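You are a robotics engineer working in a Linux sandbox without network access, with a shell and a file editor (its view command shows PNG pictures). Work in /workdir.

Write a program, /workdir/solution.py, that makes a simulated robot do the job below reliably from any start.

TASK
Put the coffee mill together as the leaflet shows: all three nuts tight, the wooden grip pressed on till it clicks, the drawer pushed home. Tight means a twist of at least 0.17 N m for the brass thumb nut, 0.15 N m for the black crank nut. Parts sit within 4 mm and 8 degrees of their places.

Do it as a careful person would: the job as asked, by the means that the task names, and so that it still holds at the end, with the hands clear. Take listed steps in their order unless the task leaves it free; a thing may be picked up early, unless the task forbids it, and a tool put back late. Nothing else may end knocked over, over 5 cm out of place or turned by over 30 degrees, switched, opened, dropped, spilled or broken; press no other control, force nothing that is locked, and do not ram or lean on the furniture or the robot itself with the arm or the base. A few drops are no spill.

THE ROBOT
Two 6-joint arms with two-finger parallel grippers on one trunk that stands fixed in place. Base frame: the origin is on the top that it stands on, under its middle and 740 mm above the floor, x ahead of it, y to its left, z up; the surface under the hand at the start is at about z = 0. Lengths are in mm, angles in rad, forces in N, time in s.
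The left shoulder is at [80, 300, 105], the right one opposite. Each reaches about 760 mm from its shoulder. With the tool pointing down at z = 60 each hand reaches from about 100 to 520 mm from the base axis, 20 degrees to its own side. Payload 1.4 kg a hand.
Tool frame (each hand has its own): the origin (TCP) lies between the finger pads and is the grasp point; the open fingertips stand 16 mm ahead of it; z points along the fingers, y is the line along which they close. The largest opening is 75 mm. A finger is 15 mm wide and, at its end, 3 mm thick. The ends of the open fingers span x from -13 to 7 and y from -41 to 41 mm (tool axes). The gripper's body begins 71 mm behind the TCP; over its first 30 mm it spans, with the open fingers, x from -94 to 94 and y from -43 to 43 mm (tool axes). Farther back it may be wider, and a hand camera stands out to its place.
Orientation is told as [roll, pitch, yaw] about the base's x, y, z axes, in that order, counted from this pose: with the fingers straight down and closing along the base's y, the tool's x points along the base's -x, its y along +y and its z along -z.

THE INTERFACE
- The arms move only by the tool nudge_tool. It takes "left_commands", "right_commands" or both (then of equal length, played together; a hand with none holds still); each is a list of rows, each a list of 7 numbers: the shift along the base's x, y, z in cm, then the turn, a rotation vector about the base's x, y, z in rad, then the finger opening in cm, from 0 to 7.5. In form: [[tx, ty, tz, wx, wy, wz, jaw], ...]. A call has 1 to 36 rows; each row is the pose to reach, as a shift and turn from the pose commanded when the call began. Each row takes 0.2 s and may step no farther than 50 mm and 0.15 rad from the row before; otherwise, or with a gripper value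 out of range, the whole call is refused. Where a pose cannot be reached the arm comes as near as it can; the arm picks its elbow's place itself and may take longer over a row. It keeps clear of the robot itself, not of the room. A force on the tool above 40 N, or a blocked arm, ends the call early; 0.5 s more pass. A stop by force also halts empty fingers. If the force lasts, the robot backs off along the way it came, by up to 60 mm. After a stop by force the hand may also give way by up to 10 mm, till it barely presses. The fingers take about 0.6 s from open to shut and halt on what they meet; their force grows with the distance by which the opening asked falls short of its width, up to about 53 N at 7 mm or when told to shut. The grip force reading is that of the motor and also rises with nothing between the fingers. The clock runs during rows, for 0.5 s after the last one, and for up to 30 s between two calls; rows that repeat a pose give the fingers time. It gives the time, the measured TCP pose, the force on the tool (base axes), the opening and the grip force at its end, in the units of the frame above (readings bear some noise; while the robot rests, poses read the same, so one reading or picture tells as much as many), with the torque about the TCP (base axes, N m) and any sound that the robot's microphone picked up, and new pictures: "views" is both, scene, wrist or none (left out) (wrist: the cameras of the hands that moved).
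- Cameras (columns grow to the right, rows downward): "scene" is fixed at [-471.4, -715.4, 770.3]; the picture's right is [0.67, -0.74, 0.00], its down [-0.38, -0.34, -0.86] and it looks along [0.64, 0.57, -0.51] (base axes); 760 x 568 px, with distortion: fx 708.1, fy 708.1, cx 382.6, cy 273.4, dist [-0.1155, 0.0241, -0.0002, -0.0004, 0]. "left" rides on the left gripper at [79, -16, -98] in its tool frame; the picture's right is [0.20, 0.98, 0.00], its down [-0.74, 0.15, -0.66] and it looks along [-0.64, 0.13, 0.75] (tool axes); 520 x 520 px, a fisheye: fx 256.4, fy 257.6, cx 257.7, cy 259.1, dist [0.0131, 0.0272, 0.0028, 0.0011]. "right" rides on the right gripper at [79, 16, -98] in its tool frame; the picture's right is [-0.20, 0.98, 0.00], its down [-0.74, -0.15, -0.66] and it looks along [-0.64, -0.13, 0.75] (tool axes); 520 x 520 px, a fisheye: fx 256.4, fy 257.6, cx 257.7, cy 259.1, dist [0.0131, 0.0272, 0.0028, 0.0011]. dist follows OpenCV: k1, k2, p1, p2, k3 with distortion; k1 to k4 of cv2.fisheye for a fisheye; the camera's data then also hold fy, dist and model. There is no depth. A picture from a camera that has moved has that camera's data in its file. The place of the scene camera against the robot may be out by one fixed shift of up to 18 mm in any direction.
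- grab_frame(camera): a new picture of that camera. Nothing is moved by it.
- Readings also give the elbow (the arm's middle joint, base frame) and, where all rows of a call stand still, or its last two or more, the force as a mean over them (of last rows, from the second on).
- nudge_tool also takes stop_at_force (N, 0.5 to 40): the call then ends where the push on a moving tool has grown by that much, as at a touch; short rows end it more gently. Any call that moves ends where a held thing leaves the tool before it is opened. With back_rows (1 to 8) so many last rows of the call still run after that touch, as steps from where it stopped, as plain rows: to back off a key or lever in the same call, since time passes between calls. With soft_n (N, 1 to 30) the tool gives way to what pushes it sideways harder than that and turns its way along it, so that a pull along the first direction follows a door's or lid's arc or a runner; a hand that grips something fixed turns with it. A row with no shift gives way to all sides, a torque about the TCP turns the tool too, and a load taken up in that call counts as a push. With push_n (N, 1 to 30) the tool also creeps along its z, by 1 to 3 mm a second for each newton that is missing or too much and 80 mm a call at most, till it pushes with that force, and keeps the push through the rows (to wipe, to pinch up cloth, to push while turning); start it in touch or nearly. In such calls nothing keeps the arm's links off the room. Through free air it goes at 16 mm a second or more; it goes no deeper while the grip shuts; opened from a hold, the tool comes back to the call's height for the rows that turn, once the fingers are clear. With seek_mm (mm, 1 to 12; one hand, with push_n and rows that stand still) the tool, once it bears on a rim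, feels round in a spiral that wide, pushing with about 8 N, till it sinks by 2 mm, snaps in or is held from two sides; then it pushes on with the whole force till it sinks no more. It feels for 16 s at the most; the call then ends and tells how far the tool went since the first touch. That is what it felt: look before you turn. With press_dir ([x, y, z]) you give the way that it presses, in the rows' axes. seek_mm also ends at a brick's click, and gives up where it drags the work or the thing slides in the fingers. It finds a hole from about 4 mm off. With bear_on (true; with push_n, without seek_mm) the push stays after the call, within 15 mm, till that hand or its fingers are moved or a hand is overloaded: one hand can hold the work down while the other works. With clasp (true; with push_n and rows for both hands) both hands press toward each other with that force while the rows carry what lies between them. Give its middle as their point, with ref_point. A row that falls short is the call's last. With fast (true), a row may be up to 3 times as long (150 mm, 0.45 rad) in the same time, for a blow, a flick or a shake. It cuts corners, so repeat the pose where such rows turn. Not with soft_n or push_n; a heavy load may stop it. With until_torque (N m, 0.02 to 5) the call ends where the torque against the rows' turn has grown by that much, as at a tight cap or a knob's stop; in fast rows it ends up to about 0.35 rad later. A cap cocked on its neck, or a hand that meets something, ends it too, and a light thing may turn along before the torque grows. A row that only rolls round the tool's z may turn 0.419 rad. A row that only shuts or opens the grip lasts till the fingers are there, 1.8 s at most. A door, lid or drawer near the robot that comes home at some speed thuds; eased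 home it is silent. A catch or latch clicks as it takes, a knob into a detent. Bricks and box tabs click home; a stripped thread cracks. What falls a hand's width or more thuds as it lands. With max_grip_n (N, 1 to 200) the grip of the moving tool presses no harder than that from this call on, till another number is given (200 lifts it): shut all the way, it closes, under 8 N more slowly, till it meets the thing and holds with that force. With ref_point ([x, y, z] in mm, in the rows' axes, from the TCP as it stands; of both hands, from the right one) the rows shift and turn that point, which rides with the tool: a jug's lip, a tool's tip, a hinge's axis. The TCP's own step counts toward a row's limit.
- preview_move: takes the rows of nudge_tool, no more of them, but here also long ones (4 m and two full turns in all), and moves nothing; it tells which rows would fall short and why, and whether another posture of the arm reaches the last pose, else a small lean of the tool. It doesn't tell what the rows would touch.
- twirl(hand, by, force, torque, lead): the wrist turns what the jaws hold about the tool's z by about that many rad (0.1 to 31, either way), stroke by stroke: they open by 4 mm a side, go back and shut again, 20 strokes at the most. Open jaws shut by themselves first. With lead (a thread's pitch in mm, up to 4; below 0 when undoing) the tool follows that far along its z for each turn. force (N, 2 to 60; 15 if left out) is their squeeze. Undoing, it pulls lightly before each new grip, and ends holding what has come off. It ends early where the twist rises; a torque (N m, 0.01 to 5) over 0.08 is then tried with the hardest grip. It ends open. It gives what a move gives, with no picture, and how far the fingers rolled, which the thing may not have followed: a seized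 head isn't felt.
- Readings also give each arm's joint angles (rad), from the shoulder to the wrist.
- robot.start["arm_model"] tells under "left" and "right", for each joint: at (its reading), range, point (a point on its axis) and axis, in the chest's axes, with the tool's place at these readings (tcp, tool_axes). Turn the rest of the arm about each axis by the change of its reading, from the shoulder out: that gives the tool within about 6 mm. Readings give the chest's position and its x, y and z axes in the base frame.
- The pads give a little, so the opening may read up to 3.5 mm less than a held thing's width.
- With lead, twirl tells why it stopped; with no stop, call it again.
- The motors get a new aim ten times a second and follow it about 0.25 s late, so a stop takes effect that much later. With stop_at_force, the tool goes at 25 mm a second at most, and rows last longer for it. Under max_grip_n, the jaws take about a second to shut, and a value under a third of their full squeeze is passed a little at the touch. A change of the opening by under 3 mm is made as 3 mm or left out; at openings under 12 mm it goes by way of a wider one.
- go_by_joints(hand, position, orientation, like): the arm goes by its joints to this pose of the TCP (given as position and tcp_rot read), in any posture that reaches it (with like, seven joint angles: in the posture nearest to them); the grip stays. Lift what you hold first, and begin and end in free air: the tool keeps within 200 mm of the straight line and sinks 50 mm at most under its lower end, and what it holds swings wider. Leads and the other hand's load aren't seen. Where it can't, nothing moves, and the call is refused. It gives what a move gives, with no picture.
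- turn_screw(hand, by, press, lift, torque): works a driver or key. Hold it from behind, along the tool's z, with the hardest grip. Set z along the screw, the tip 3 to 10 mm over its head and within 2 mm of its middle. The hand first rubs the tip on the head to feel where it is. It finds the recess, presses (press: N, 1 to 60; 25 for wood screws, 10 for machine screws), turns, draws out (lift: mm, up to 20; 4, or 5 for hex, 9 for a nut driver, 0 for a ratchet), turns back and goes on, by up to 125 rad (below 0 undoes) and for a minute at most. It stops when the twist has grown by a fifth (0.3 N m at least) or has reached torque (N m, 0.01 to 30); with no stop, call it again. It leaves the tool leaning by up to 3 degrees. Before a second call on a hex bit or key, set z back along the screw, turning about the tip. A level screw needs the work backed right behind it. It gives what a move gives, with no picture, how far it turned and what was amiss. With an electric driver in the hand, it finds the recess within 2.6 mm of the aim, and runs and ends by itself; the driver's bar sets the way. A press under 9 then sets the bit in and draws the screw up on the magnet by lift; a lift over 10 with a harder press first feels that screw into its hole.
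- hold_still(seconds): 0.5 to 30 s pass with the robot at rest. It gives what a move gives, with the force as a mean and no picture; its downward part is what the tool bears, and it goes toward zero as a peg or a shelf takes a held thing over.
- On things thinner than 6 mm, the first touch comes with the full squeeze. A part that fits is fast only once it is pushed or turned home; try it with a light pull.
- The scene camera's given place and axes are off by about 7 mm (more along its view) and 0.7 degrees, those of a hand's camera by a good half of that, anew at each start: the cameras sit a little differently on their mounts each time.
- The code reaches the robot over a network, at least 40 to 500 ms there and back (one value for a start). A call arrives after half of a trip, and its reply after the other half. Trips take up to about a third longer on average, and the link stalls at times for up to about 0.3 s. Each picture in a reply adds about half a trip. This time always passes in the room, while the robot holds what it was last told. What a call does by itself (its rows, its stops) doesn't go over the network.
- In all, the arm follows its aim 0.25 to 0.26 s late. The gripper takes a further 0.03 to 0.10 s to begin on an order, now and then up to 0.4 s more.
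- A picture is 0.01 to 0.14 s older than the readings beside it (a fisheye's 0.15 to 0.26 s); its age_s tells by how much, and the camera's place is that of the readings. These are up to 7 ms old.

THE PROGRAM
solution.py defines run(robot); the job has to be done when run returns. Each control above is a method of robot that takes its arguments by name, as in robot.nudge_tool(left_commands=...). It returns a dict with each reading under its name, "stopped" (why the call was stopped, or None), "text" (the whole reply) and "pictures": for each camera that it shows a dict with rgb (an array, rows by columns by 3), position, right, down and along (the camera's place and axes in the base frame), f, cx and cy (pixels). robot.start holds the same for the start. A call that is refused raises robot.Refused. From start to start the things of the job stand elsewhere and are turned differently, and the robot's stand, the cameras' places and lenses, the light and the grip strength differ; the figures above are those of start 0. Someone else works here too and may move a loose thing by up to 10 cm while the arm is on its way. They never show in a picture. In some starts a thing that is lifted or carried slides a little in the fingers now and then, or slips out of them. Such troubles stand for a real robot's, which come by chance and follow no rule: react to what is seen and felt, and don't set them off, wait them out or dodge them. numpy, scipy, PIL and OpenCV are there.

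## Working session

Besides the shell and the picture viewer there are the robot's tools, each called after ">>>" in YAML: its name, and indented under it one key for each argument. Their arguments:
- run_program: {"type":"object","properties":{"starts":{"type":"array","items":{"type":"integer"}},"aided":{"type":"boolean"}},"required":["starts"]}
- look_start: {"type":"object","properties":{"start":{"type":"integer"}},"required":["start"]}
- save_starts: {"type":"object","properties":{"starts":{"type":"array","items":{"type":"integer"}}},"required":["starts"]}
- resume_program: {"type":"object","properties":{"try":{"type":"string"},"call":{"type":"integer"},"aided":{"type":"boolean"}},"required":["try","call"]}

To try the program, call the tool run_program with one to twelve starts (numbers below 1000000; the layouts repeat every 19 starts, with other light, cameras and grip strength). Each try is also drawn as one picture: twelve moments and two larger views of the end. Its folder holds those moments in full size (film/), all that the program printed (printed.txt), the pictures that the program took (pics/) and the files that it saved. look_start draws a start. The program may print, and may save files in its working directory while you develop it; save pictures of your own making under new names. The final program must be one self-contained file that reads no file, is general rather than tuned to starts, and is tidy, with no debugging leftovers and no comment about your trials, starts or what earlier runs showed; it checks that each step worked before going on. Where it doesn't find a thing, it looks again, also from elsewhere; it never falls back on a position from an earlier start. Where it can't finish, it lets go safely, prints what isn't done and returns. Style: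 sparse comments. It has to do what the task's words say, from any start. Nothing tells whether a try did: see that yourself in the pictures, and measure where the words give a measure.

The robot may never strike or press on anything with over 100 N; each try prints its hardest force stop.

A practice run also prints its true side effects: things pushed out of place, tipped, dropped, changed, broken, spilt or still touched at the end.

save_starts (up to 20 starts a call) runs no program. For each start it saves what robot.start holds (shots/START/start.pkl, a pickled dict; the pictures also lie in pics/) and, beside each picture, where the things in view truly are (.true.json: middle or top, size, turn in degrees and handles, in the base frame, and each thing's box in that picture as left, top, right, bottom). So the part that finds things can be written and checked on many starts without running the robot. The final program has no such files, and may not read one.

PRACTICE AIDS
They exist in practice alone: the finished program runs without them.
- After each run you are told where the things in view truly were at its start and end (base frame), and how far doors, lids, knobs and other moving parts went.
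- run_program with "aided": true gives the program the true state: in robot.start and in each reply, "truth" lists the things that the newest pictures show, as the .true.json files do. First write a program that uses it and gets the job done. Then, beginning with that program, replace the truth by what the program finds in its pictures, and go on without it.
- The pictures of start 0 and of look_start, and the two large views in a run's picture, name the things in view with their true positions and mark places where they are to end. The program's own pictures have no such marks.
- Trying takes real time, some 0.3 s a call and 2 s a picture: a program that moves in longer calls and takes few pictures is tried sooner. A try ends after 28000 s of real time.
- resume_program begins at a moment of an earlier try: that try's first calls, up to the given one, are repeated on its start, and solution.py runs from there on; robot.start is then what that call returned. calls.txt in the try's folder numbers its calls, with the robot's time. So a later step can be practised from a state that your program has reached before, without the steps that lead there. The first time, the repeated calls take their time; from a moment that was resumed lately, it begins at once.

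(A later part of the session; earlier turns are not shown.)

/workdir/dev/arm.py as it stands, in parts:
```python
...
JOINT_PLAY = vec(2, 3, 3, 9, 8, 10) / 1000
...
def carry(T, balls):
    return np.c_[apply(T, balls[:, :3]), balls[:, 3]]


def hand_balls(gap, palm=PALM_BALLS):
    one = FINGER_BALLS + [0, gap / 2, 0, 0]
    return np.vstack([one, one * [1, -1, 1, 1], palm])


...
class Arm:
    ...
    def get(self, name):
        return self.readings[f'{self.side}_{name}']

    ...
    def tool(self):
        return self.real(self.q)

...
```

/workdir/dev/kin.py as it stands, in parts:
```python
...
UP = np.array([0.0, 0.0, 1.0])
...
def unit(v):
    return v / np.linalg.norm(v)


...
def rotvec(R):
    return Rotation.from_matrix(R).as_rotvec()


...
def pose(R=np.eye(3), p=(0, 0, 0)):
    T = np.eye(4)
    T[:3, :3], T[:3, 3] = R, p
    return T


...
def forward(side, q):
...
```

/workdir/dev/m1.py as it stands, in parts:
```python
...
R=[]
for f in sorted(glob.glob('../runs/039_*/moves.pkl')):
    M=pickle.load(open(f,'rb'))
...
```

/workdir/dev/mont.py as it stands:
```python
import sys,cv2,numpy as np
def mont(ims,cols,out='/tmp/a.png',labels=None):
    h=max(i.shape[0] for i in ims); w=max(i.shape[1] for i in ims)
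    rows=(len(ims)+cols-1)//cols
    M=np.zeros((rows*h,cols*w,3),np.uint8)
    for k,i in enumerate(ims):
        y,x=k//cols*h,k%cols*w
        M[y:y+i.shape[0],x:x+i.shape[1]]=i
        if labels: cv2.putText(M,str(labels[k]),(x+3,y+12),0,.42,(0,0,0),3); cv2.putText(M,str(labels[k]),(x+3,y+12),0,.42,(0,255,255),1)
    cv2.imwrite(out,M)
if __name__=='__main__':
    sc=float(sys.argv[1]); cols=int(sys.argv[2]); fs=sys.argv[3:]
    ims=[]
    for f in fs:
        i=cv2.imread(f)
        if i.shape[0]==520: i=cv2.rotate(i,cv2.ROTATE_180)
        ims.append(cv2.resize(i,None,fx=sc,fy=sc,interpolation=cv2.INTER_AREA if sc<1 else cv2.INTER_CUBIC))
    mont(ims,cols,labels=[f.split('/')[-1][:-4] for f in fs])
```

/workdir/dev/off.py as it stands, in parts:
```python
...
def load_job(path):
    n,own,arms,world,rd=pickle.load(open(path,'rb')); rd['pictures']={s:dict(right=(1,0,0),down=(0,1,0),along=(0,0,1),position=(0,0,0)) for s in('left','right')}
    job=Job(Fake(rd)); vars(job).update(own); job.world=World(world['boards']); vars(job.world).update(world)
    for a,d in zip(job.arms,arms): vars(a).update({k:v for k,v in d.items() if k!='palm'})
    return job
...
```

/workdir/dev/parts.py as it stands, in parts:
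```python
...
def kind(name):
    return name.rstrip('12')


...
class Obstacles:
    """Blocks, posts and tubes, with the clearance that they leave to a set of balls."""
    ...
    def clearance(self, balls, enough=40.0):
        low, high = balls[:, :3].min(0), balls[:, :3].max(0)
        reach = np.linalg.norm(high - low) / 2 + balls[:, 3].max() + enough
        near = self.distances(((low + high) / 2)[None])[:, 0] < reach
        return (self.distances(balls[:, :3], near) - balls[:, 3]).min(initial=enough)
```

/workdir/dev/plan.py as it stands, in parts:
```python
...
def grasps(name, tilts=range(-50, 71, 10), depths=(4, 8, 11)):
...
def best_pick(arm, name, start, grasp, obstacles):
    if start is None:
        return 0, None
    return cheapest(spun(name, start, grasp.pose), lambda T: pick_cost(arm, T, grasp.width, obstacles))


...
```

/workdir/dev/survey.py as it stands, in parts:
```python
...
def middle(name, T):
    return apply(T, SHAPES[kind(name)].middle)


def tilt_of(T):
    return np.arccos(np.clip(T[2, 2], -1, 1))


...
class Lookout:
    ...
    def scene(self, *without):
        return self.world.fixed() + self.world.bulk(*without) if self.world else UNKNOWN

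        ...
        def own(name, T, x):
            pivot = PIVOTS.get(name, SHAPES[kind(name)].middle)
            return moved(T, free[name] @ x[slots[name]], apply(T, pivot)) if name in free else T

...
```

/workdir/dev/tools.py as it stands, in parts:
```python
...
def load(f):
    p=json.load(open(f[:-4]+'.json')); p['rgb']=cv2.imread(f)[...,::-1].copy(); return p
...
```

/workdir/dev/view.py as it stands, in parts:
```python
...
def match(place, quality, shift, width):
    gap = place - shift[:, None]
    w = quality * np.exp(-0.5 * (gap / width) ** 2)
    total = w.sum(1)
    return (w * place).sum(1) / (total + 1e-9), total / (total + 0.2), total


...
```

View /tmp/a.png

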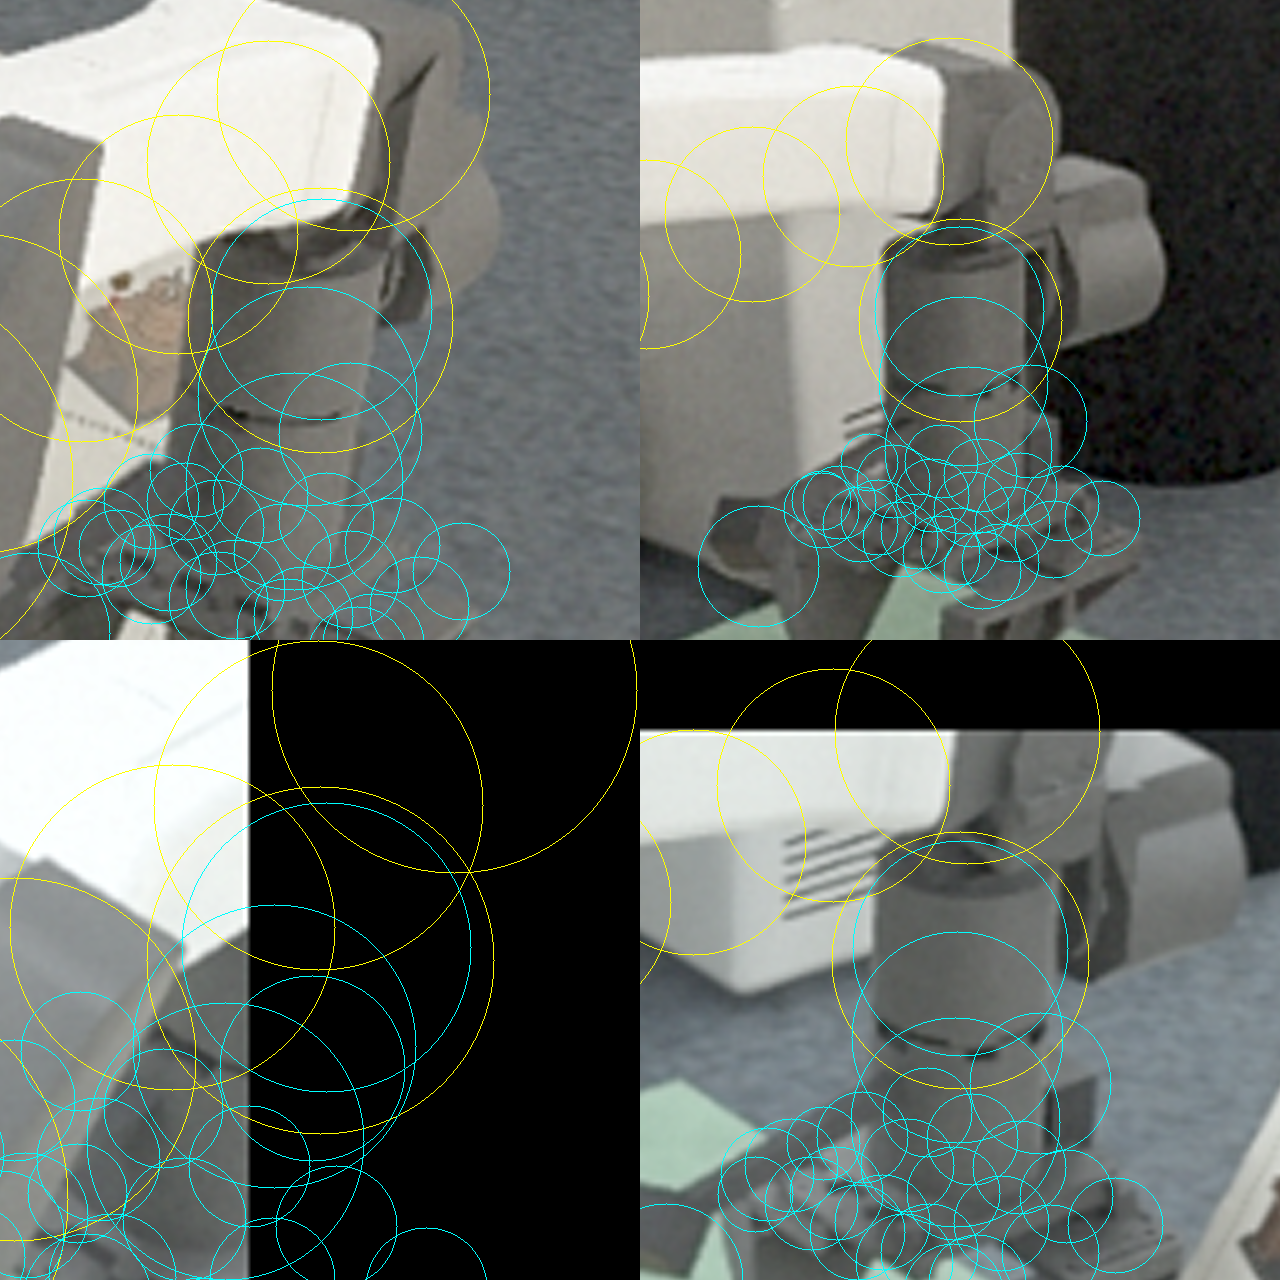

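```bash
cd /workdir/dev; ./lg 039_start31 170 432 500 | grep -v checkpoint;  ./lg 039_start31 170 22 45 | grep -v checkpoint | tail -14; python mont.py 0.66 4 ../runs/039_start31/o04[345]*.png
```

```text
[433] put down crank [-0.32 -0.36 -1.67][ 0.1 -0.1 0.2] 1.45
[437] locate crank [(0.44 2.60 0) (0.44 2.60 0) (0.44 2.60 0) (0.44 2.60 0)]
[437] shift crank 0.45 -> left [315. 345.99 8. ] None 9.17 nan nan 0.45
[441] gripped crank 11.40 34.96 [-0.27 -0.59 -2.26][0.2 0. 0.3]
[441] TROUBLE the crank was missed
[446] locate crank [(0.49 3.30 3) (0.49 3.30 3) (0.49 3.30 3) (0.49 3.30 3)]
[446] shift crank 3.17 -> left [315. 345.99 8. ] None 5.62 nan nan 3.17
[452] gripped crank 11 20.81 [-0.15 -0.38 -0.57][0.2 0.1 0.2]
[452] in hand [-0.15 1.57 -1.76][-2.4 -0.4 0.7] -0.85
[456] put down crank [0.01 0.21 0.19][ 0.1 -0.2 0.2] 1.22
[460] locate crank [(0.51 4 1) (0.51 4 1) (0.51 3.90 1) (0.51 3.90 1)]
[460] shift crank 1.90 -> left [240. 0.99 8. ] None 5.50 nan nan 1.90
[464] gripped crank 11.40 20.40 [ 0.14 -0.62 -2.4 ][0.3 0.3 0.2]
[464] in hand [-1.29 2.74 -5.46][-4.4 0.3 1.1] -1.30
[468] put down crank [-0.79 0.73 -1.93][ 0.1 -0.1 0. ] 6.17
[472] locate crank [(0.48 2.70 0) (0.48 2.70 0) (0.48 2.70 0) (0.47 2.70 0)]
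[472] shift crank 0.34 -> left [315. 345.99 8. ] None 5.40 nan nan 0.34
[478] gripped crank 11 20.06 [-0.98 0.5 0.53][0.2 0.1 0.3]
[478] in hand [-1.54 1.21 -3.21][-2.2 0. 0.3] -0.38
[482] put down crank [-0.7 0.35 -0.52][ 0.1 -0. -0.2] 2.42
[486] locate crank [(0.52 4.60 0) (0.52 4.60 0) (0.52 4.60 0) (0.52 4.40 2)]
[486] shift crank 0.19 -> left [240. 0.99 8. ] None 5.46 nan nan 0.19
[490] gripped crank 11.40 20.24 [-0.41 -0.75 -2.55][0.5 0.2 0.2]
[490] in hand [-3.33 1.11 -5.21][-0.3 -1.4 1.4] 0.08
[494] put down crank [-0.68 -0.53 -1.45][ 0.1 0.2 -0.1] 0.32
[498] locate crank [(0.45 2.40 0) (0.45 2.40 0) (0.45 2.40 0) (0.45 2.40 0)]
[498] shift crank 0.29 -> left [315. 345.99 8. ] None 5.46 0 0 0.29
[22] grip (0.37 [ 208.06 -149.16 24.98] 1.89)
[22] opening 0.24 0.47
[22] ===== 1 ring burr
[23] locate ring [(0.73 6.50 0) (0.73 6.30 0) (0.52 3.70 179) (0.37 2 19)]
[23] plan ring left 1.79 9.65 10 [-2.17 0. 21.79]
[27] gripped ring 42.60 43.40 [-1.22 0.53 -1.8 ][-0.1 0.1 -0.2]
[27] in hand [-2.65 -0.29 -1.89][ 0.8 -0.2 0. ] 0.21
[29] at mill 0.64
[30] TROUBLE the right arm was stopped on its way: out of reach
[34] put down ring [-0.89 -0.09 1.13][-0.1 0.2 -0.2] 0.15
[41] locate ring [(0.70 4.50 0) (0.69 4.10 0) (0.44 2 21) (0.36 1.40 20)]
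[41] plan ring left 1.79 10.26 10 [-2.17 0. 21.79]
[45] gripped ring 42.20 43.40 [-0.2 0.22 -1.77][ 0.1 -0.2 -0.1]
[45] in hand [-0.77 -0.14 -1.09][ 0.3 -0. -0.1] 0.30
```

View /tmp/a.png

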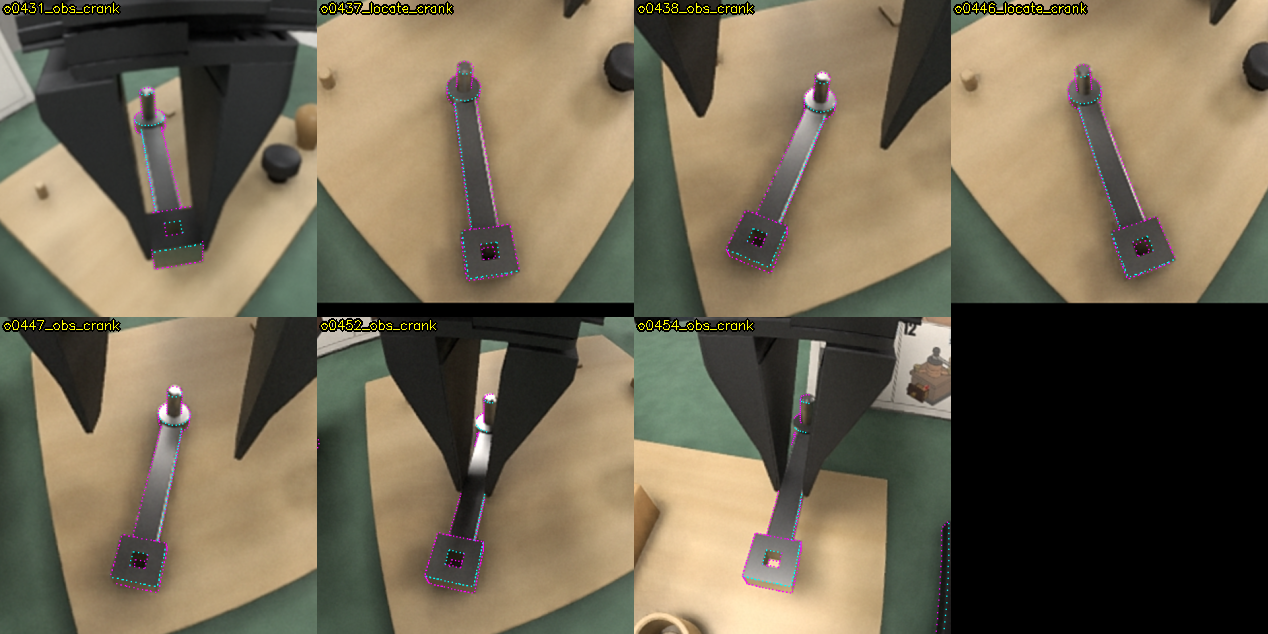

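```bash
cd /workdir/dev; ./lg 039_start31 170 422 433; sed -n 40,82p parts.py; sed -n 91,132p parts.py; cat > /tmp/q.py <<'E'
from off import *
job=load_job('../runs/039_start31/state_0441_trouble.pkl')
T=job.world.things['crank']; print(T.round(2), [b[2,3] for b in job.world.boards])
ob=Obstacles(job.scene('crank'))
for g in grasps('crank'):
    print(g.tilt,g.pose[:3,3].round(1),g.pose[0,0].round(1),[ (best_pick(a,'crank',T,g,ob)[0] or 0).__round__(1) for a in job.arms], ob.clearance(carry(T@g.pose,hand_balls(34))).round(1))
E
./py /tmp/q.py
```

```text
[423] check cover 0.62 [-0.29 0.75 0.32] 0.18 [([272 175 143] [136 149] -59 0)]
[423] ===== 8 crank
[423] ---- checkpoint step8
[425] locate crank [(0.53 4.40 7) (0.53 4.40 7) (0.53 4.40 7) (0.53 4.40 7)]
[425] shift crank 7.14 -> right [240. 0.99 8. ] 0 3.60 7.14 0 0
[429] gripped crank 19.60 20 [-0.72 0.68 -0.87][-0.2 0.1 0.1]
[429] in hand [ 0.11 -0.52 0.14][ 1.5 -0.2 0.5] 0.24
[433] put down crank [-0.32 -0.36 -1.67][ 0.1 -0.1 0.2] 1.45
    crank=Shape(
        box(-10, -3.25, -10, 10, 0, 12.2), box(3.25, 10, -10, 10, 0, 12.2), box(-10, 10, -10, -3.25, 0, 12.2),
        box(-10, 10, 3.25, 10, 0, 12.2), box(9, 81, -5.7, 5.7, 4.5, 9), tube(0, 8.9, 4.1, 11, (85.2, 0, 0)),
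        tube(0, 3.95, 10, 28.2, (85.2, 0, 0))),
    washer=Shape(tube(4.2, 10.75, 0, 2.8)),
    cap=Shape(Lathe([(0, 12), (3.1, 12), (3.1, 0), (7.8, 0), (7.8, 10.8), (14, 10.8), (14, 19.9), (12.6, 21.6),
                     (9.3, 23.1), (0, 23.6)])),
    grip=Shape(Lathe([(0, 18), (4.4, 18), (4.4, 0), (8.75, 0), (9.6, 6.5), (13.2, 17), (14.4, 24.5), (13.6, 29.5),
                      (11.3, 33), (7.5, 35.2), (0, 35.8)])),
    drawer=Shape(
        box(-27.7, -24.4, -1, 95.5, 0.5, 36.8), box(24.4, 27.7, -1, 95.5, 0.5, 36.8), box(-27.7, 27.7, 92.2, 95.5, 0.5, 36.8),
        box(-27.7, 27.7, -1, 2.5, 0.5, 36.8), box(-27.7, 27.7, -1, 95.5, 0.5, 3.8), box(-37.7, 37.7, -7.1, 0, 0, 45.75),
        Lathe([(0, 0), (3, 0), (3, 11.7), (8.75, 11.7), (8.75, 19.5), (0, 19.5)], (0, -7.1, 22.5), rx(np.pi / 2))))


def block(x0, x1, y0, y1, z0, z1):
    return pose(p=((x0 + x1) / 2, (y0 + y1) / 2, (z0 + z1) / 2)), vec(x1 - x0, y1 - y0, z1 - z0) / 2, -1


def post(radius, z0, z1, x=0, y=0, bore=None):
    wall = radius if bore is None else (radius - bore) / 2
    return pose(p=(x, y, (z0 + z1) / 2)), vec(wall, 1e3, (z1 - z0) / 2), radius - wall


BULK = dict(
    board=[block(-120, 120, -100, 100, 0, BOARD)],
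    leaflet=[(pose(rx(-0.467), (0, -27, 132)), vec(212, 5, 150), -1), block(-210, 210, -97, 97, 0, 3)],
    dish=[post(27, 0, 21), post(18, 0, 40)],
    pegs=[post(5, 0, 20, -85, 55), block(45, 55, 47, 73, 0, 13), block(80, 90, -16, 16, 0, 16)],
    body=[block(-67.5, 67.5, -67.5, 67.5, 0, 12), block(-58, 58, -58, 58, 0, TOP), block(-65, 65, -65, 65, 72, TOP),
          post(26, TOP, 88), *(post(3, TOP, 97, *s[:2]) for s in STUDS)],
    ring=[post(22, 0, 16)], spindle=[post(13.5, 0, 35), post(5, 0, 88), post(4, 0, 111)], cup=[post(18, 0, 33)],
    hopper=[post(30.5, 0, 49.5), post(30.5, 40, 52, bore=27.5), block(-77.5, 77.5, -10, 10, 0, 5)],
    nut=[post(7.5, 0, 8), post(12.5, 7, 19)], bush=[post(8, 0, 9), post(12, 8.5, 17)],
    cover=[post(30.5, 0, 3.5), post(18, 0, 13)],
    crank=[block(-10, 10, -10, 10, 0, 12), block(0, 85, -6, 6, 4, 9), post(9, 4, 11, 85), post(4, 4, 29, 85)],
    washer=[post(11, 0, 3)], cap=[post(8, 0, 11), post(14, 11, 24)], grip=[post(10, 0, 10), post(14.5, 10, 36)],
    drawer=[block(-28, -24, 0, 96, 0, 37), block(24, 28, 0, 96, 0, 37), block(-28, 28, 20, 96, 0, 37), block(-28, 28, 0, 96, 0, 4),
            block(-38, 38, -7, 0, 0, 46), block(-3, 3, -19, 0, 19, 25.5), block(-9, 9, -26.6, -18.8, 13, 31.3)])

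# Each part's seat on the mill: its height, the heights above it at which the part must be lined up,
# and how far above it the part is let go.
Seat = namedtuple('Seat', 'height gates short')


def kind(name):
    return name.rstrip('12')


@lru_cache(None)
def load_balls(name):
    """Small balls along a carried thing's edges."""
    shape = SHAPES[name]
    P = np.vstack([shape.corners, shape.all_edges(vec(0, 0, 900), 6)[0]])
    P = P[np.unique(np.rint(P / (6 + shape.radius / 8)), axis=0, return_index=True)[1]]
    return np.c_[P, np.full(len(P), 1.5)]


def placed(bulk, T):
    return [(T @ U, half, round_) for U, half, round_ in bulk]


class Obstacles:
    """Blocks, posts and tubes, with the clearance that they leave to a set of balls."""

    def __init__(self, items):
        self.items = list(items)
        frames = np.array([inv(U) for U, _, _ in self.items])
        self.R, self.t = frames[:, :3, :3], frames[:, :3, 3]
        self.half = np.array([h for _, h, _ in self.items])
        self.round = np.array([r for _, _, r in self.items])

    def distances(self, P, pick=slice(None)):
        L = np.abs(P @ self.R[pick].transpose(0, 2, 1) + self.t[pick, None])
        radius = self.round[pick]
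        k = radius >= 0
        L[k, :, 0] = np.abs(np.hypot(L[k, :, 0], L[k, :, 1]) - radius[k, None])
        L -= self.half[pick, None]
        return np.linalg.norm(np.maximum(L, 0), axis=2) + np.minimum(L.max(2), 0)

    def clearance(self, balls, enough=40.0):
        low, high = balls[:, :3].min(0), balls[:, :3].max(0)
        reach = np.linalg.norm(high - low) / 2 + balls[:, 3].max() + enough
        near = self.distances(((low + high) / 2)[None])[:, 0] < reach
        return (self.distances(balls[:, :3], near) - balls[:, 3]).min(initial=enough)
[[  0.76   0.65   0.03 207.94]
 [ -0.65   0.76  -0.02  29.93]
 [ -0.03   0.     1.     6.46]
 [  0.     0.     0.     1.  ]] [np.float64(0.0), np.float64(0.0)]
0 [-1.  0. 12.] -1.0 [0, 0] -5.5
0 [ 1. -0. 12.] 1.0 [0, 0] -5.5
-10 [-0.6  0.  12.2] -1.0 [0, 0] -5.4
-10 [ 0.6 -0.  12.2] 1.0 [0, 0] -5.4
10 [-1.4  0.  11.8] -1.0 [0, 0] -5.1
10 [ 1.4 -0.  11.8] 1.0 [0, 0] -4.9
-20 [-0.   0.  12.3] -0.9 [0, 0] -4.9
-20 [ 0.  -0.  12.3] 0.9 [0, 0] -5.8
20 [-1.8  0.  11.6] -0.9 [0, 0] -4.4
20 [ 1.8 -0.  11.6] 0.9 [0, 0] -4.2
0 [-1.  0. 16.] -1.0 [0, 0] -1.5
0 [ 1. -0. 16.] 1.0 [0, 0] -1.6
-10 [-0.1  0.  16.1] -1.0 [0, 0] -1.4
-10 [ 0.1 -0.  16.1] 1.0 [0, 0] -1.5
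10 [-1.8  0.  15.8] -1.0 [0, 0] -2.2
10 [ 1.8 -0.  15.8] 1.0 [0, 0] -2.6
-30 [ 0.7  0.  12.2] -0.9 [0, 0] -4.2
-30 [-0.7  0.  12.2] 0.9 [0, 0] -4.5
30 [-2.2  0.  11.4] -0.9 [0, 0] -4.2
30 [ 2.2 -0.  11.4] 0.9 [0, 0] -4.2
-20 [ 1.3  0.  16. ] -0.9 [0, 0] -1.2
-20 [-1.3  0.  16. ] 0.9 [0, 0] -4.7
20 [-2.7  0.  15.5] -0.9 [0, 0] -2.9
20 [ 2.7 -0.  15.5] 0.9 [0, 0] -3.1
0 [-1.  0. 19.] -1.0 [np.float64(1.5), np.float64(0.6)] 1.5
0 [ 1. -0. 19.] 1.0 [np.float64(1.0), 0] 1.3
-10 [ 0.4  0.  19.1] -1.0 [np.float64(1.4), np.float64(1.6)] 1.5
-10 [-0.4  0.  19.1] 1.0 [np.float64(0.9), 0] 1.5
10 [-2.2  0.  18.8] -1.0 [0, 0] 0.8
10 [ 2.2 -0.  18.8] 1.0 [0, 0] 0.4
-30 [ 2.7  0.  15.7] -0.9 [0, 0] -0.8
-30 [-2.7  0.  15.7] 0.9 [0, 0] -1.0
30 [-3.5  0.  15.2] -0.9 [0, 0] -3.1
30 [ 3.5 -0.  15.2] 0.9 [0, 0] -3.2
-40 [ 1.4  0.  12. ] -0.8 [0, 0] -3.2
-40 [-1.4  0.  12. ] 0.8 [0, 0] -5.2
40 [-2.5  0.  11.1] -0.8 [0, 0] -4.4
40 [ 2.5 -0.  11.1] 0.8 [0, 0] -4.6
-20 [ 2.4  0.  18.8] -0.9 [np.float64(1.3), 0] 1.6
-20 [-2.4  0.  18.8] 0.9 [0, 0] -3.1
20 [-3.3  0.  18.5] -0.9 [0, 0] 0.1
20 [ 3.3 -0.  18.5] 0.9 [0, 0] -0.2
-40 [ 4.   0.  15.1] -0.8 [0, 0] -0.2
-40 [-4.   0.  15.1] 0.8 [0, 0] -5.8
40 [-4.3  0.  14.9] -0.8 [0, 0] -2.9
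40 [ 4.3 -0.  14.9] 0.8 [0, 0] -2.9
-30 [ 4.2  0.  18.3] -0.9 [np.float64(1.2), 0] 1.7
-30 [-4.2  0.  18.3] 0.9 [np.float64(1.5), 0] 1.5
30 [-4.5  0.  18.1] -0.9 [0, 0] -0.2
30 [ 4.5 -0.  18.1] 0.9 [0, 0] -0.3
-50 [-2.1  0.  11.7] 0.6 [0, 0] -5.8
50 [-2.8  0.  10.8] -0.6 [0, 0] -5.1
50 [ 2.8 -0.  10.8] 0.6 [0, 0] -5.4
-40 [ 5.9  0.  17.4] -0.8 [np.float64(1.2), 0] 2.0
-40 [-5.9  0.  17.4] 0.8 [0, 0] -5.8
40 [-5.6  0.  17.7] -0.8 [0, 0] -0.1
40 [ 5.6 -0.  17.7] 0.8 [0, 0] -0.1
-50 [-5.2  0.  14.3] 0.6 [0, 0] -5.6
50 [-5.1  0.  14.4] -0.6 [0, 0] -5.3
50 [ 5.1 -0.  14.4] 0.6 [0, 0] -2.2
60 [-3.2  0.  10.5] -0.5 [0, 0] -5.8
60 [ 3.2 -0.  10.5] 0.5 [0, 0] -4.5
-50 [-7.5  0.  16.2] 0.6 [0, 0] -4.9
50 [-7.1  0.  16.6] -0.6 [0, 0] -5.8
50 [ 7.1 -0.  16.6] 0.6 [0, 0] -0.1
60 [-5.9  0.  13.7] -0.5 [0, 0] -5.7
60 [ 5.9 -0.  13.7] 0.5 [0, 0] -1.4
70 [-3.5  0.  10.2] -0.3 [0, 0] -4.3
60 [-8.5  0.  15.2] -0.5 [0, 0] -5.0
60 [ 8.5 -0.  15.2] 0.5 [0, 0] 0.0
70 [-6.8  0.  12.6] -0.3 [0, 0] -3.3
70 [ 6.8 -0.  12.6] 0.3 [0, 0] -0.6
70 [-9.7  0.  13.6] -0.3 [0, 0] -2.3
70 [ 9.7 -0.  13.6] 0.3 [0, 0] 0.3
```

```bash
cd /workdir/dev; cat > m3.py <<'E'
from m1 import *
small=[r for r in R if np.abs(r['path']-r['path'][0]).max()<0.25 and 'stop_at_force' in r['opt']]
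print(len(small))
W=np.array([r['path'][-1]-r['path'][0] for r in small])*1e3
G=np.array([r['got']-r['path'][0] for r in small])*1e3
C=np.array([r['orders'][-1]-r['orders'][0] for r in small])*1e3
L=np.array([r['lead'] for r in small])*1e3
key=np.array([r['f'][11:19]+r['side'][0] for r in small])
for j in range(6):
    s=np.sign(W[:,j]); big=np.abs(W[:,j])>8; rev=L[:,j]*s<-0.3*JOINT_PLAY[j]*1e3; con=L[:,j]*s>0.6*JOINT_PLAY[j]*1e3
    e=(G-W)[:,j]
    print(j,'cont: n %d mean %.1f sd %.1f | rev: n %d mean %.1f sd %.1f | still: n %d sd %.1f  bias %.1f'%((big&con).sum(),(e*s)[big&con].mean(),(e*s)[big&con].std(),(big&rev).sum(),(e*s)[big&rev].mean(),(e*s)[big&rev].std(),(np.abs(W[:,j])<2).sum(),e[np.abs(W[:,j])<2].std(),e.mean()),
      'slope',np.polyfit(W[:,j],e,1).round(3).tolist())
    print('    rev by arm',[ (k[6:],int((e*s)[big&rev&(key==k)].mean())) for k in sorted(set(key)) if (big&rev&(key==k)).sum()>8])
# serial correlation of tip errors
P=np.array([forward(r['side'],r['got'])[:3,3]-forward(r['side'],r['path'][-1])[:3,3] for r in small])
D=np.array([forward(r['side'],r['path'][-1])[:3,3]-forward(r['side'],r['path'][0])[:3,3] for r in small])
for nm,m in (('down',D[:,2]<-8),('up',D[:,2]>8),('small',np.linalg.norm(D,axis=1)<6)): print(nm,m.sum(),P[m].mean(0),P[m].std(0))
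for v in ('wrist','none'): pass
E
./py m3.py; grep -h gripped ../runs/039*/log.txt | sed 's/.*\[\(.*\)\]\[.*/\1/' | awk '{x+=$1;y+=$2;z+=$3;zz+=$3*$3;n++}END{print n,x/n,y/n,z/n,sqrt(zz/n-z*z/n/n)}';  sed -n '24,28p' ../runs/039_start26/trace.txt | cut -c1-200; sed -n '425,430p' ../runs/039_start23/trace.txt | cut -c1-200
```

```text
1071
0 cont: n 116 mean -0.2 sd 2.6 | rev: n 51 mean 1.6 sd 2.2 | still: n 438 sd 2.5  bias 0.0 slope [0.02, 0.014]
    rev by arm [('24l', 1), ('31l', 0)]
1 cont: n 338 mean -0.7 sd 4.5 | rev: n 143 mean -1.9 sd 4.0 | still: n 162 sd 3.0  bias 0.6 slope [-0.035, 0.589]
    rev by arm [('23l', 0), ('24l', -2), ('26l', 0), ('28l', 0), ('30l', -1), ('31l', -2), ('33l', -1)]
2 cont: n 384 mean -0.4 sd 5.5 | rev: n 299 mean 0.5 sd 5.1 | still: n 54 sd 5.2  bias 0.2 slope [-0.007, 0.165]
    rev by arm [('23l', 0), ('24l', 1), ('24r', 1), ('28l', 1), ('30l', 0), ('30r', -1), ('31l', 0), ('33l', 0)]
3 cont: n 393 mean -0.0 sd 6.8 | rev: n 287 mean -0.1 sd 6.2 | still: n 61 sd 4.0  bias 0.6 slope [-0.009, 0.64]
    rev by arm [('23l', -2), ('24l', 1), ('24r', 0), ('26l', 2), ('28l', 0), ('30l', -2), ('30r', 0), ('31l', 0), ('33l', -2)]
4 cont: n 193 mean -1.8 sd 5.7 | rev: n 106 mean -3.3 sd 4.5 | still: n 400 sd 4.8  bias -0.6 slope [-0.099, -0.73]
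    rev by arm [('24l', -3), ('24r', -3), ('31l', -2)]
5 cont: n 161 mean 10.0 sd 9.5 | rev: n 88 mean -0.2 sd 4.1 | still: n 414 sd 2.5  bias -1.4 slope [0.177, -1.155]
    rev by arm [('24l', 2), ('31l', 0)]
down 271 [-0.1  0.1 -0.3] [0.9 0.8 1. ]
up 235 [ 0.1  0.1 -0.9] [1.2 1.  1.5]
small 515 [-0.2 -0.  -0. ] [0.8 0.9 1.1]
85 -0.283647 -0.0245882 -1.30176 1.03043
24 nudge_tool left (12, [-2.92, -3.48, -2.94, -0.2, 0.24, 1.04, 7.5]) {'views': 'wrist'} [296.5, 271.1, 66.3] [0.3, -0.2, 1.1] [0.06, -0.01, -0.06] 74.9 None {}
25 nudge_tool left (2, [0.04, 0.02, -2.16, -0.0, -0.0, -0.03, 5.74]) {'views': 'none', 'stop_at_force': 22} [294.2, 271.4, 45.4] [0.1, -0.6, 1.7] [0.03, 0.03, 0.07] 57.0 None {}
26 nudge_tool left (5, [-0.2, 0.13, -1.91, 0.01, 0.0, -0.01, 5.74]) {'views': 'none', 'stop_at_force': 14} [293.0, 271.2, 26.9] [-1.0, 0.0, 1.9] [0.0, -0.01, 0.05] 57.0 None {}
27 nudge_tool left (2, [0.0, 0.0, 0.0, 0.0, 0.0, 0.0, 0.0]) {'views': 'wrist', 'max_grip_n': 40} [293.7, 271.4, 25.8] [-2.6, 0.3, 0.6] [-0.04, 0.04, -0.01] 42.2 None {}
28 nudge_tool left (6, [-0.16, 0.09, 4.78, 0.0, 0.0, -0.0, 0.0]) {'views': 'none', 'stop_at_force': 22} [292.6, 271.3, 70.7] [-0.2, -0.3, -2.7] [-0.02, 0.0, 0.05] 42.2 None {}
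425 nudge_tool right (18, [-18.55, -37.49, 16.74, -0.06, -0.44, -1.2, 7.5]) {'views': 'none'} [266.2, -494.2, 264.7] [1.8, -1.6, 2.0] [-0.03, -0.05, -0.04] 74.6 None {}
426 nudge_tool left (28, [12.9, -57.15, -19.96, 0.16, 0.34, -2.15, 5.6]) {'views': 'wrist'} [395.4, -76.7, 69.2] [-3.5, 2.2, -0.2] [0.04, -0.01, 0.03] 55.9 None {}
427 nudge_tool left (2, [0.63, -0.53, -1.67, -0.05, 0.0, -0.01, 3.4]) {'views': 'none', 'stop_at_force': 22} [402.0, -79.2, 47.7] [3.3, -4.5, 0.3] [0.06, -0.01, 0.06] 34.2 None {}
428 nudge_tool left (4, [-0.36, -0.62, -1.73, -0.0, 0.01, 0.01, 3.4]) {'views': 'none', 'stop_at_force': 14} [400.0, -86.5, 35.7] [0.1, 0.4, 1.9] [0.07, 0.02, 0.0] 34.2 None {}
429 nudge_tool left (1, [0.09, 0.22, -0.24, 0.01, -0.01, 0.01, 3.4]) {'views': 'none', 'stop_at_force': 22} [399.8, -85.9, 32.7] [3.2, -3.1, 5.5] [0.03, 0.09, -0.07] 34.2 None {}
430 nudge_tool left (2, [0.0, 0.0, 0.0, 0.0, 0.0, 0.0, 0.0]) {'views': 'wrist', 'max_grip_n': 40} [400.1, -85.9, 32.7] [2.8, -3.2, 4.4] [0.05, 0.05, -0.03] 19.6 None {}
```

```bash
cd /workdir/dev; cat > m4.py <<'E'
from m1 import *
X=[];last={}
for r in R:
    k=(r['f'],r['side']); p=last.get(k); last[k]=r
    if p is None or np.abs(p['got']-r['path'][0]).max()>0.002 or np.abs(r['path']-r['path'][0]).max()>0.15: continue
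    if np.abs(p['path']-p['path'][0]).max()>0.15: continue
    X.append((p,r))
print(len(X))
tip=lambda r,q:forward(r['side'],q)[:3,3]
E0=np.array([tip(p,p['got'])-tip(p,p['path'][-1]) for p,r in X]);E1=np.array([tip(r,r['got'])-tip(r,r['path'][-1]) for p,r in X])
print('serial',[np.corrcoef(E0[:,i],E1[:,i])[0,1].round(2) for i in range(3)],E1.std(0))
J0=np.array([p['got']-p['path'][-1] for p,r in X])*1e3;J1=np.array([r['got']-r['path'][-1] for p,r in X])*1e3
print('serial j',[np.corrcoef(J0[:,i],J1[:,i])[0,1].round(2) for i in range(6)],J1.std(0))
np.set_printoptions(precision=2)
print(np.corrcoef(J1.T))
O=np.array([rotvec(forward(r['side'],r['got'])[:3,:3].T@forward(r['side'],r['path'][-1])[:3,:3]) for p,r in X]); print('ori sd mrad',O.std(0)*1e3)
W=np.array([r['path'][-1]-r['path'][0] for p,r in X])*1e3; L=np.array([r['lead'] for p,r in X])*1e3; C=np.array([r['orders'][-1]-r['orders'][0] for p,r in X])*1e3
for j in range(6):
    A=np.c_[J0[:,j],np.clip(W[:,j],-8,8),L[:,j],W[:,j],np.ones(len(X))]; c=np.linalg.lstsq(A,J1[:,j],rcond=None)[0]; print(j,c,(J1[:,j]-A@c).std().round(2))
for j in range(6):
    A=np.c_[J0,np.clip(W,-8,8),L,W,np.ones(len(X))]; c=np.linalg.lstsq(A,J1[:,j],rcond=None)[0]; print(j,(J1[:,j]-A@c).std().round(2),c[18:24])
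E
./py m4.py
```

```text
384
serial [np.float64(0.11), np.float64(0.27), np.float64(0.3)] [0.8 0.9 1.2]
serial j [np.float64(-0.1), np.float64(0.1), np.float64(0.04), np.float64(0.29), np.float64(0.32), np.float64(0.04)] [2.5 3.7 4.9 5.3 5.2 3.6]
[[ 1.   -0.03 -0.03  0.01  0.21  0.44]
 [-0.03  1.   -0.58  0.39  0.13  0.03]
 [-0.03 -0.58  1.   -0.7  -0.06  0.  ]
 [ 0.01  0.39 -0.7   1.    0.13  0.03]
 [ 0.21  0.13 -0.06  0.13  1.    0.18]
 [ 0.44  0.03  0.    0.03  0.18  1.  ]]
ori sd mrad [3.49 5.89 3.45]
0 [-0.12  0.24 -0.28 -0.05 -0.01] 2.32
1 [ 0.2  -0.02  0.36 -0.02  0.51] 3.59
2 [ 0.14  0.24  0.16 -0.04 -0.28] 4.74
3 [ 0.36  0.1   0.12 -0.02  0.08] 5.02
4 [ 0.29 -0.02  0.17 -0.11 -0.2 ] 4.08
5 [ 0.11  0.19  0.12 -0.05  0.04] 3.37
0 2.2 [-0.04 -0.   -0.01 -0.    0.   -0.  ]
1 3.43 [ 0.03  0.    0.   -0.02 -0.01 -0.01]
2 4.48 [ 0.02  0.   -0.06 -0.01 -0.   -0.05]
3 4.75 [ 0.   -0.03  0.   -0.02 -0.04  0.08]
4 3.93 [ 0.11  0.02  0.03  0.03 -0.12 -0.01]
5 3.2 [-0.02  0.01  0.04  0.04  0.   -0.07]
```

```bash
cd /workdir/dev; cat > m5.py <<'E'
from off import *
import re
MILL={'23':(331,137),'24':(319,115),'26':(310,170),'28':(209,121),'30':(301,63),'31':(273,174),'33':(259,75)}
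rows=[]
for run in sorted(glob.glob('../runs/039_*')):
    s=run[-2:]
    if s not in MILL: continue
    txt=open(run+'/log.txt').read().replace('np.float64','').split('\n')
    pick=None
    for ln in txt:
        m=re.match(r'\[(\d+)\] +(\w+) ?(\S*)',ln)
        if not m: continue
        n=int(m[1])
        if m[2]=='gripped': pick=(n,m[3]); k=0
        if m[2]=='at' and pick and m[3]!='mill':
            k+=1
            if k>3: continue
            name=pick[1]
            tr=re.findall(r'\(\[(-?[\d.]+) (-?[\d.]+) (-?[\d.]+)\] \[(-?[\d.]+) (-?[\d.]+)\] (-?[\d.]+) (-?[\d.]+)',ln)
            if not tr or name in('crank',): continue
            def L(n): return pickle.load(open(run+'/o%04d_obs.pkl'%n,'rb'))
            try: p0=L(pick[0]); own=L(n-1); hel=L(n)
            except FileNotFoundError: continue
            if own[6] is None: continue
            g0=inv(p0[5][name])@p0[3]@inv(p0[4]); tool=own[3]@inv(own[4])
            ests=[tool@inv(g0),own[5][name],hel[5][name]]; mills=[own[5]['body']]*2+[hel[5]['body']]
            mid=[middle(name,T)-M[:3,3] for T,M in zip(ests,mills)]
            t=min((np.array(t,float) for t in tr),key=lambda t:np.linalg.norm(t[:2]-MILL[s]-mid[1][:2]))
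            true=t[:3]-[*MILL[s],0]
            ray=unit(ests[1][:3,3]-own[3][:3,3]); y=tool[:3,1]; x=unit(np.cross(y,UP))
            e=[(v-true)@np.c_[x,y,UP] for v in mid]
            rows.append((kind(name),k,np.array(e)))
            if k==1: print(s,n,name,*[v.round(1) for v in e],'tilt',[int(np.degrees(tilt_of(T))) for T in ests],t[6])
for k in (1,2,3): print(k,[np.sqrt((np.array([r[2][i] for r in rows if r[1]==k])**2).mean(0)).round(2) for i in range(3)])
E
./py m5.py
```

```text
23 32 ring [-0.1 -1.4 -0.4] [ 0.  -1.4 -0.4] [-0.1 -1.4 -0.3] tilt [0, 0, 0] 1.0
23 52 spindle [-0.4 -0.6 -1.7] [-1.6 -0.7 -2.1] [ 0.2 -0.8 -1. ] tilt [2, 0, 2] 2.0
23 107 hopper [-1.  -0.4 -0.3] [-1.2 -0.5 -0.3] [-1.1 -0.3 -0.5] tilt [0, 0, 0] 1.0
23 156 nut1 [-1.4  1.8  1.7] [-1.4  2.   1.9] [0.7 2.3 0.6] tilt [0, 0, 1] 1.0
23 259 nut2 [-4.2 -0.5  1. ] [-4.3 -0.4  1.1] [-1.5  0.  -0.5] tilt [1, 0, 0] 2.0
23 357 bush [-0.8  0.4 -1.9] [-1.3  0.4 -1.7] [-0.3  0.4 -1.8] tilt [0, 0, 1] 1.0
23 395 cover [-0.8 -0.3 -1.1] [-0.7 -0.3 -1.1] [-0.9 -0.3 -0.3] tilt [0, 0, 1] 2.0
24 32 ring [-1.2 -0.1  0.9] [-1.  -0.   0.8] [-0.7  0.1 -0.4] tilt [0, 0, 0] 1.0
24 59 spindle [-2.1  1.1 -0. ] [-2.4  1.2 -0.1] [ 0.2  1.3 -0.7] tilt [0, 1, 2] 0.0
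24 101 hopper [-0.5 -0.2  0.2] [-0.6 -0.3  0.1] [ 0.1 -0.2  0.2] tilt [0, 0, 0] 1.0
24 156 nut1 [-1.6  1.9 -0.1] [-1.6  2.1 -0.2] [-0.3  2.2 -0.5] tilt [1, 1, 1] 3.0
24 273 nut2 [-0.3 -1.2  0.2] [-0.5 -1.   0.4] [-0.2 -1.  -0.2] tilt [0, 0, 0] 1.0
24 393 bush [-0.6 -2.1 -1.6] [-0.7 -2.1 -1.3] [-0.7 -2.  -1.5] tilt [0, 0, 1] 2.0
24 559 bush [ 0.6  2.1 -2.8] [ 0.7  1.9 -2.6] [-0.   1.3  0.3] tilt [0, 0, 0] 2.0
24 817 bush [ 0.1  0.7 -3.6] [ 0.2  0.5 -3.3] [-0.4  0.1 -0.1] tilt [0, 0, 1] 2.0
24 941 bush [ 1.   1.1 -3. ] [ 1.   0.9 -2.9] [ 0.4  0.5 -0.4] tilt [0, 0, 0] 2.0
26 33 ring [0.7 0.4 0.1] [0.2 0.  0.4] [0.2 0.  0.1] tilt [0, 0, 0] 0.0
26 101 spindle [-0.1  1.7  0.1] [0.9 2.  0.3] [-3.3  2.   0.3] tilt [3, 0, 4] 5.0
28 43 ring [-0.2 -0.2  1.6] [-0.1 -0.2  1.4] [-0.  -0.1  1.3] tilt [0, 0, 0] 1.0
28 61 spindle [ 0.2  1.4 -0.4] [-0.9  1.7 -0.5] [ 0.1  1.6 -0.2] tilt [0, 3, 4] 1.0
28 114 hopper [-1.4  0.   0.4] [-1.4  0.   0.4] [-1.   0.1  0.3] tilt [0, 0, 0] 1.0
28 155 nut1 [0.5 0.2 0.4] [-0.3  0.2  0.1] [ 0.2  0.3 -0.4] tilt [0, 1, 1] 1.0
30 32 ring [-0.3 -0.4 -0.5] [-0.4 -0.4 -0.4] [ 0.2 -0.3 -0.9] tilt [0, 0, 0] 1.0
30 165 spindle [ 2.2 -0.5 -1.2] [ 3.7 -0.3 -0.5] [ 1.  -1.   3.7] tilt [4, 0, 0] 5.0
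30 202 hopper [-0.7 -0.5  0.3] [-0.6 -0.4  0.3] [ 0.6 -0.2 -0.3] tilt [0, 0, 0] 0.0
30 237 nut1 [ 2.1 -0.2 -2.1] [ 1.5  0.4 -1.9] [-0.2  0.6 -0.6] tilt [3, 0, 0] 1.0
30 337 nut2 [ 0.9  0.6 -0.6] [ 0.5  0.5 -0.3] [ 0.5  0.5 -0.3] tilt [0, 0, 0] 1.0
30 474 bush [ 1.6 -1.5 -2.2] [ 1.5 -1.4 -1.9] [ 1.4 -1.4 -5.5] tilt [0, 0, 0] 1.0
30 559 cover [-0.4 -0.7  0.3] [-0.4 -0.6  0.3] [ 0.4 -0.4 -0.3] tilt [0, 0, 0] 0.0
31 50 ring [-0.5  0.5  0.2] [-0.6  0.5  0.4] [ 0.2  0.7 -0.5] tilt [0, 0, 0] 0.0
31 75 spindle [0.6 0.5 0.3] [-0.3  0.6  0.1] [ 0.6  0.7 -0.4] tilt [0, 0, 0] 0.0
31 105 hopper [0.  1.9 0.6] [-0.1  1.8  0.7] [-1.3  1.5  1.5] tilt [0, 0, 1] 1.0
31 155 nut1 [ 1.4  0.4 -0.9] [ 1.2  0.3 -0.9] [ 0.9  0.3 -0.7] tilt [0, 0, 0] 1.0
31 257 nut2 [-0.3  0.4 -0. ] [-0.3  0.3 -0.1] [-0.4  0.3 -0. ] tilt [0, 0, 0] 0.0
31 360 bush [ 0.1  1.1 -2.1] [ 0.3  1.1 -1.9] [-0.   0.8  0.2] tilt [1, 0, 0] 2.0
31 409 cover [-0.3  0.4  0.4] [-0.3  0.4  0.5] [-0.1  0.4  0.5] tilt [0, 0, 0] 0.0
33 32 ring [-0.2 -0.3 -0.3] [-0.3 -0.3 -0.2] [-0.2 -0.2 -0.4] tilt [0, 0, 0] 0.0
33 56 spindle [ 0.9  0.1 -0.8] [ 0.3  0.  -1. ] [ 1.2  0.2 -1.6] tilt [0, 1, 1] 1.0
33 135 hopper [-1.6 -0.4  0.5] [-1.4 -0.6  0.5] [-0.  -0.3  0.2] tilt [0, 0, 1] 1.0
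33 170 nut1 [ 1.3  0.8 -0.6] [ 1.3  0.7 -0.5] [ 0.9  0.6 -0.7] tilt [0, 0, 0] 1.0
1 [array([1.18, 0.98, 1.29]), array([1.29, 0.99, 1.22]), array([0.83, 0.96, 1.25])]
2 [array([1.32, 0.81, 1.07]), array([1.24, 0.77, 1.01]), array([1.23, 0.72, 0.69])]
3 [array([1.26, 0.86, 1.28]), array([0.93, 0.82, 0.99]), array([1.18, 0.75, 1.09])]
```

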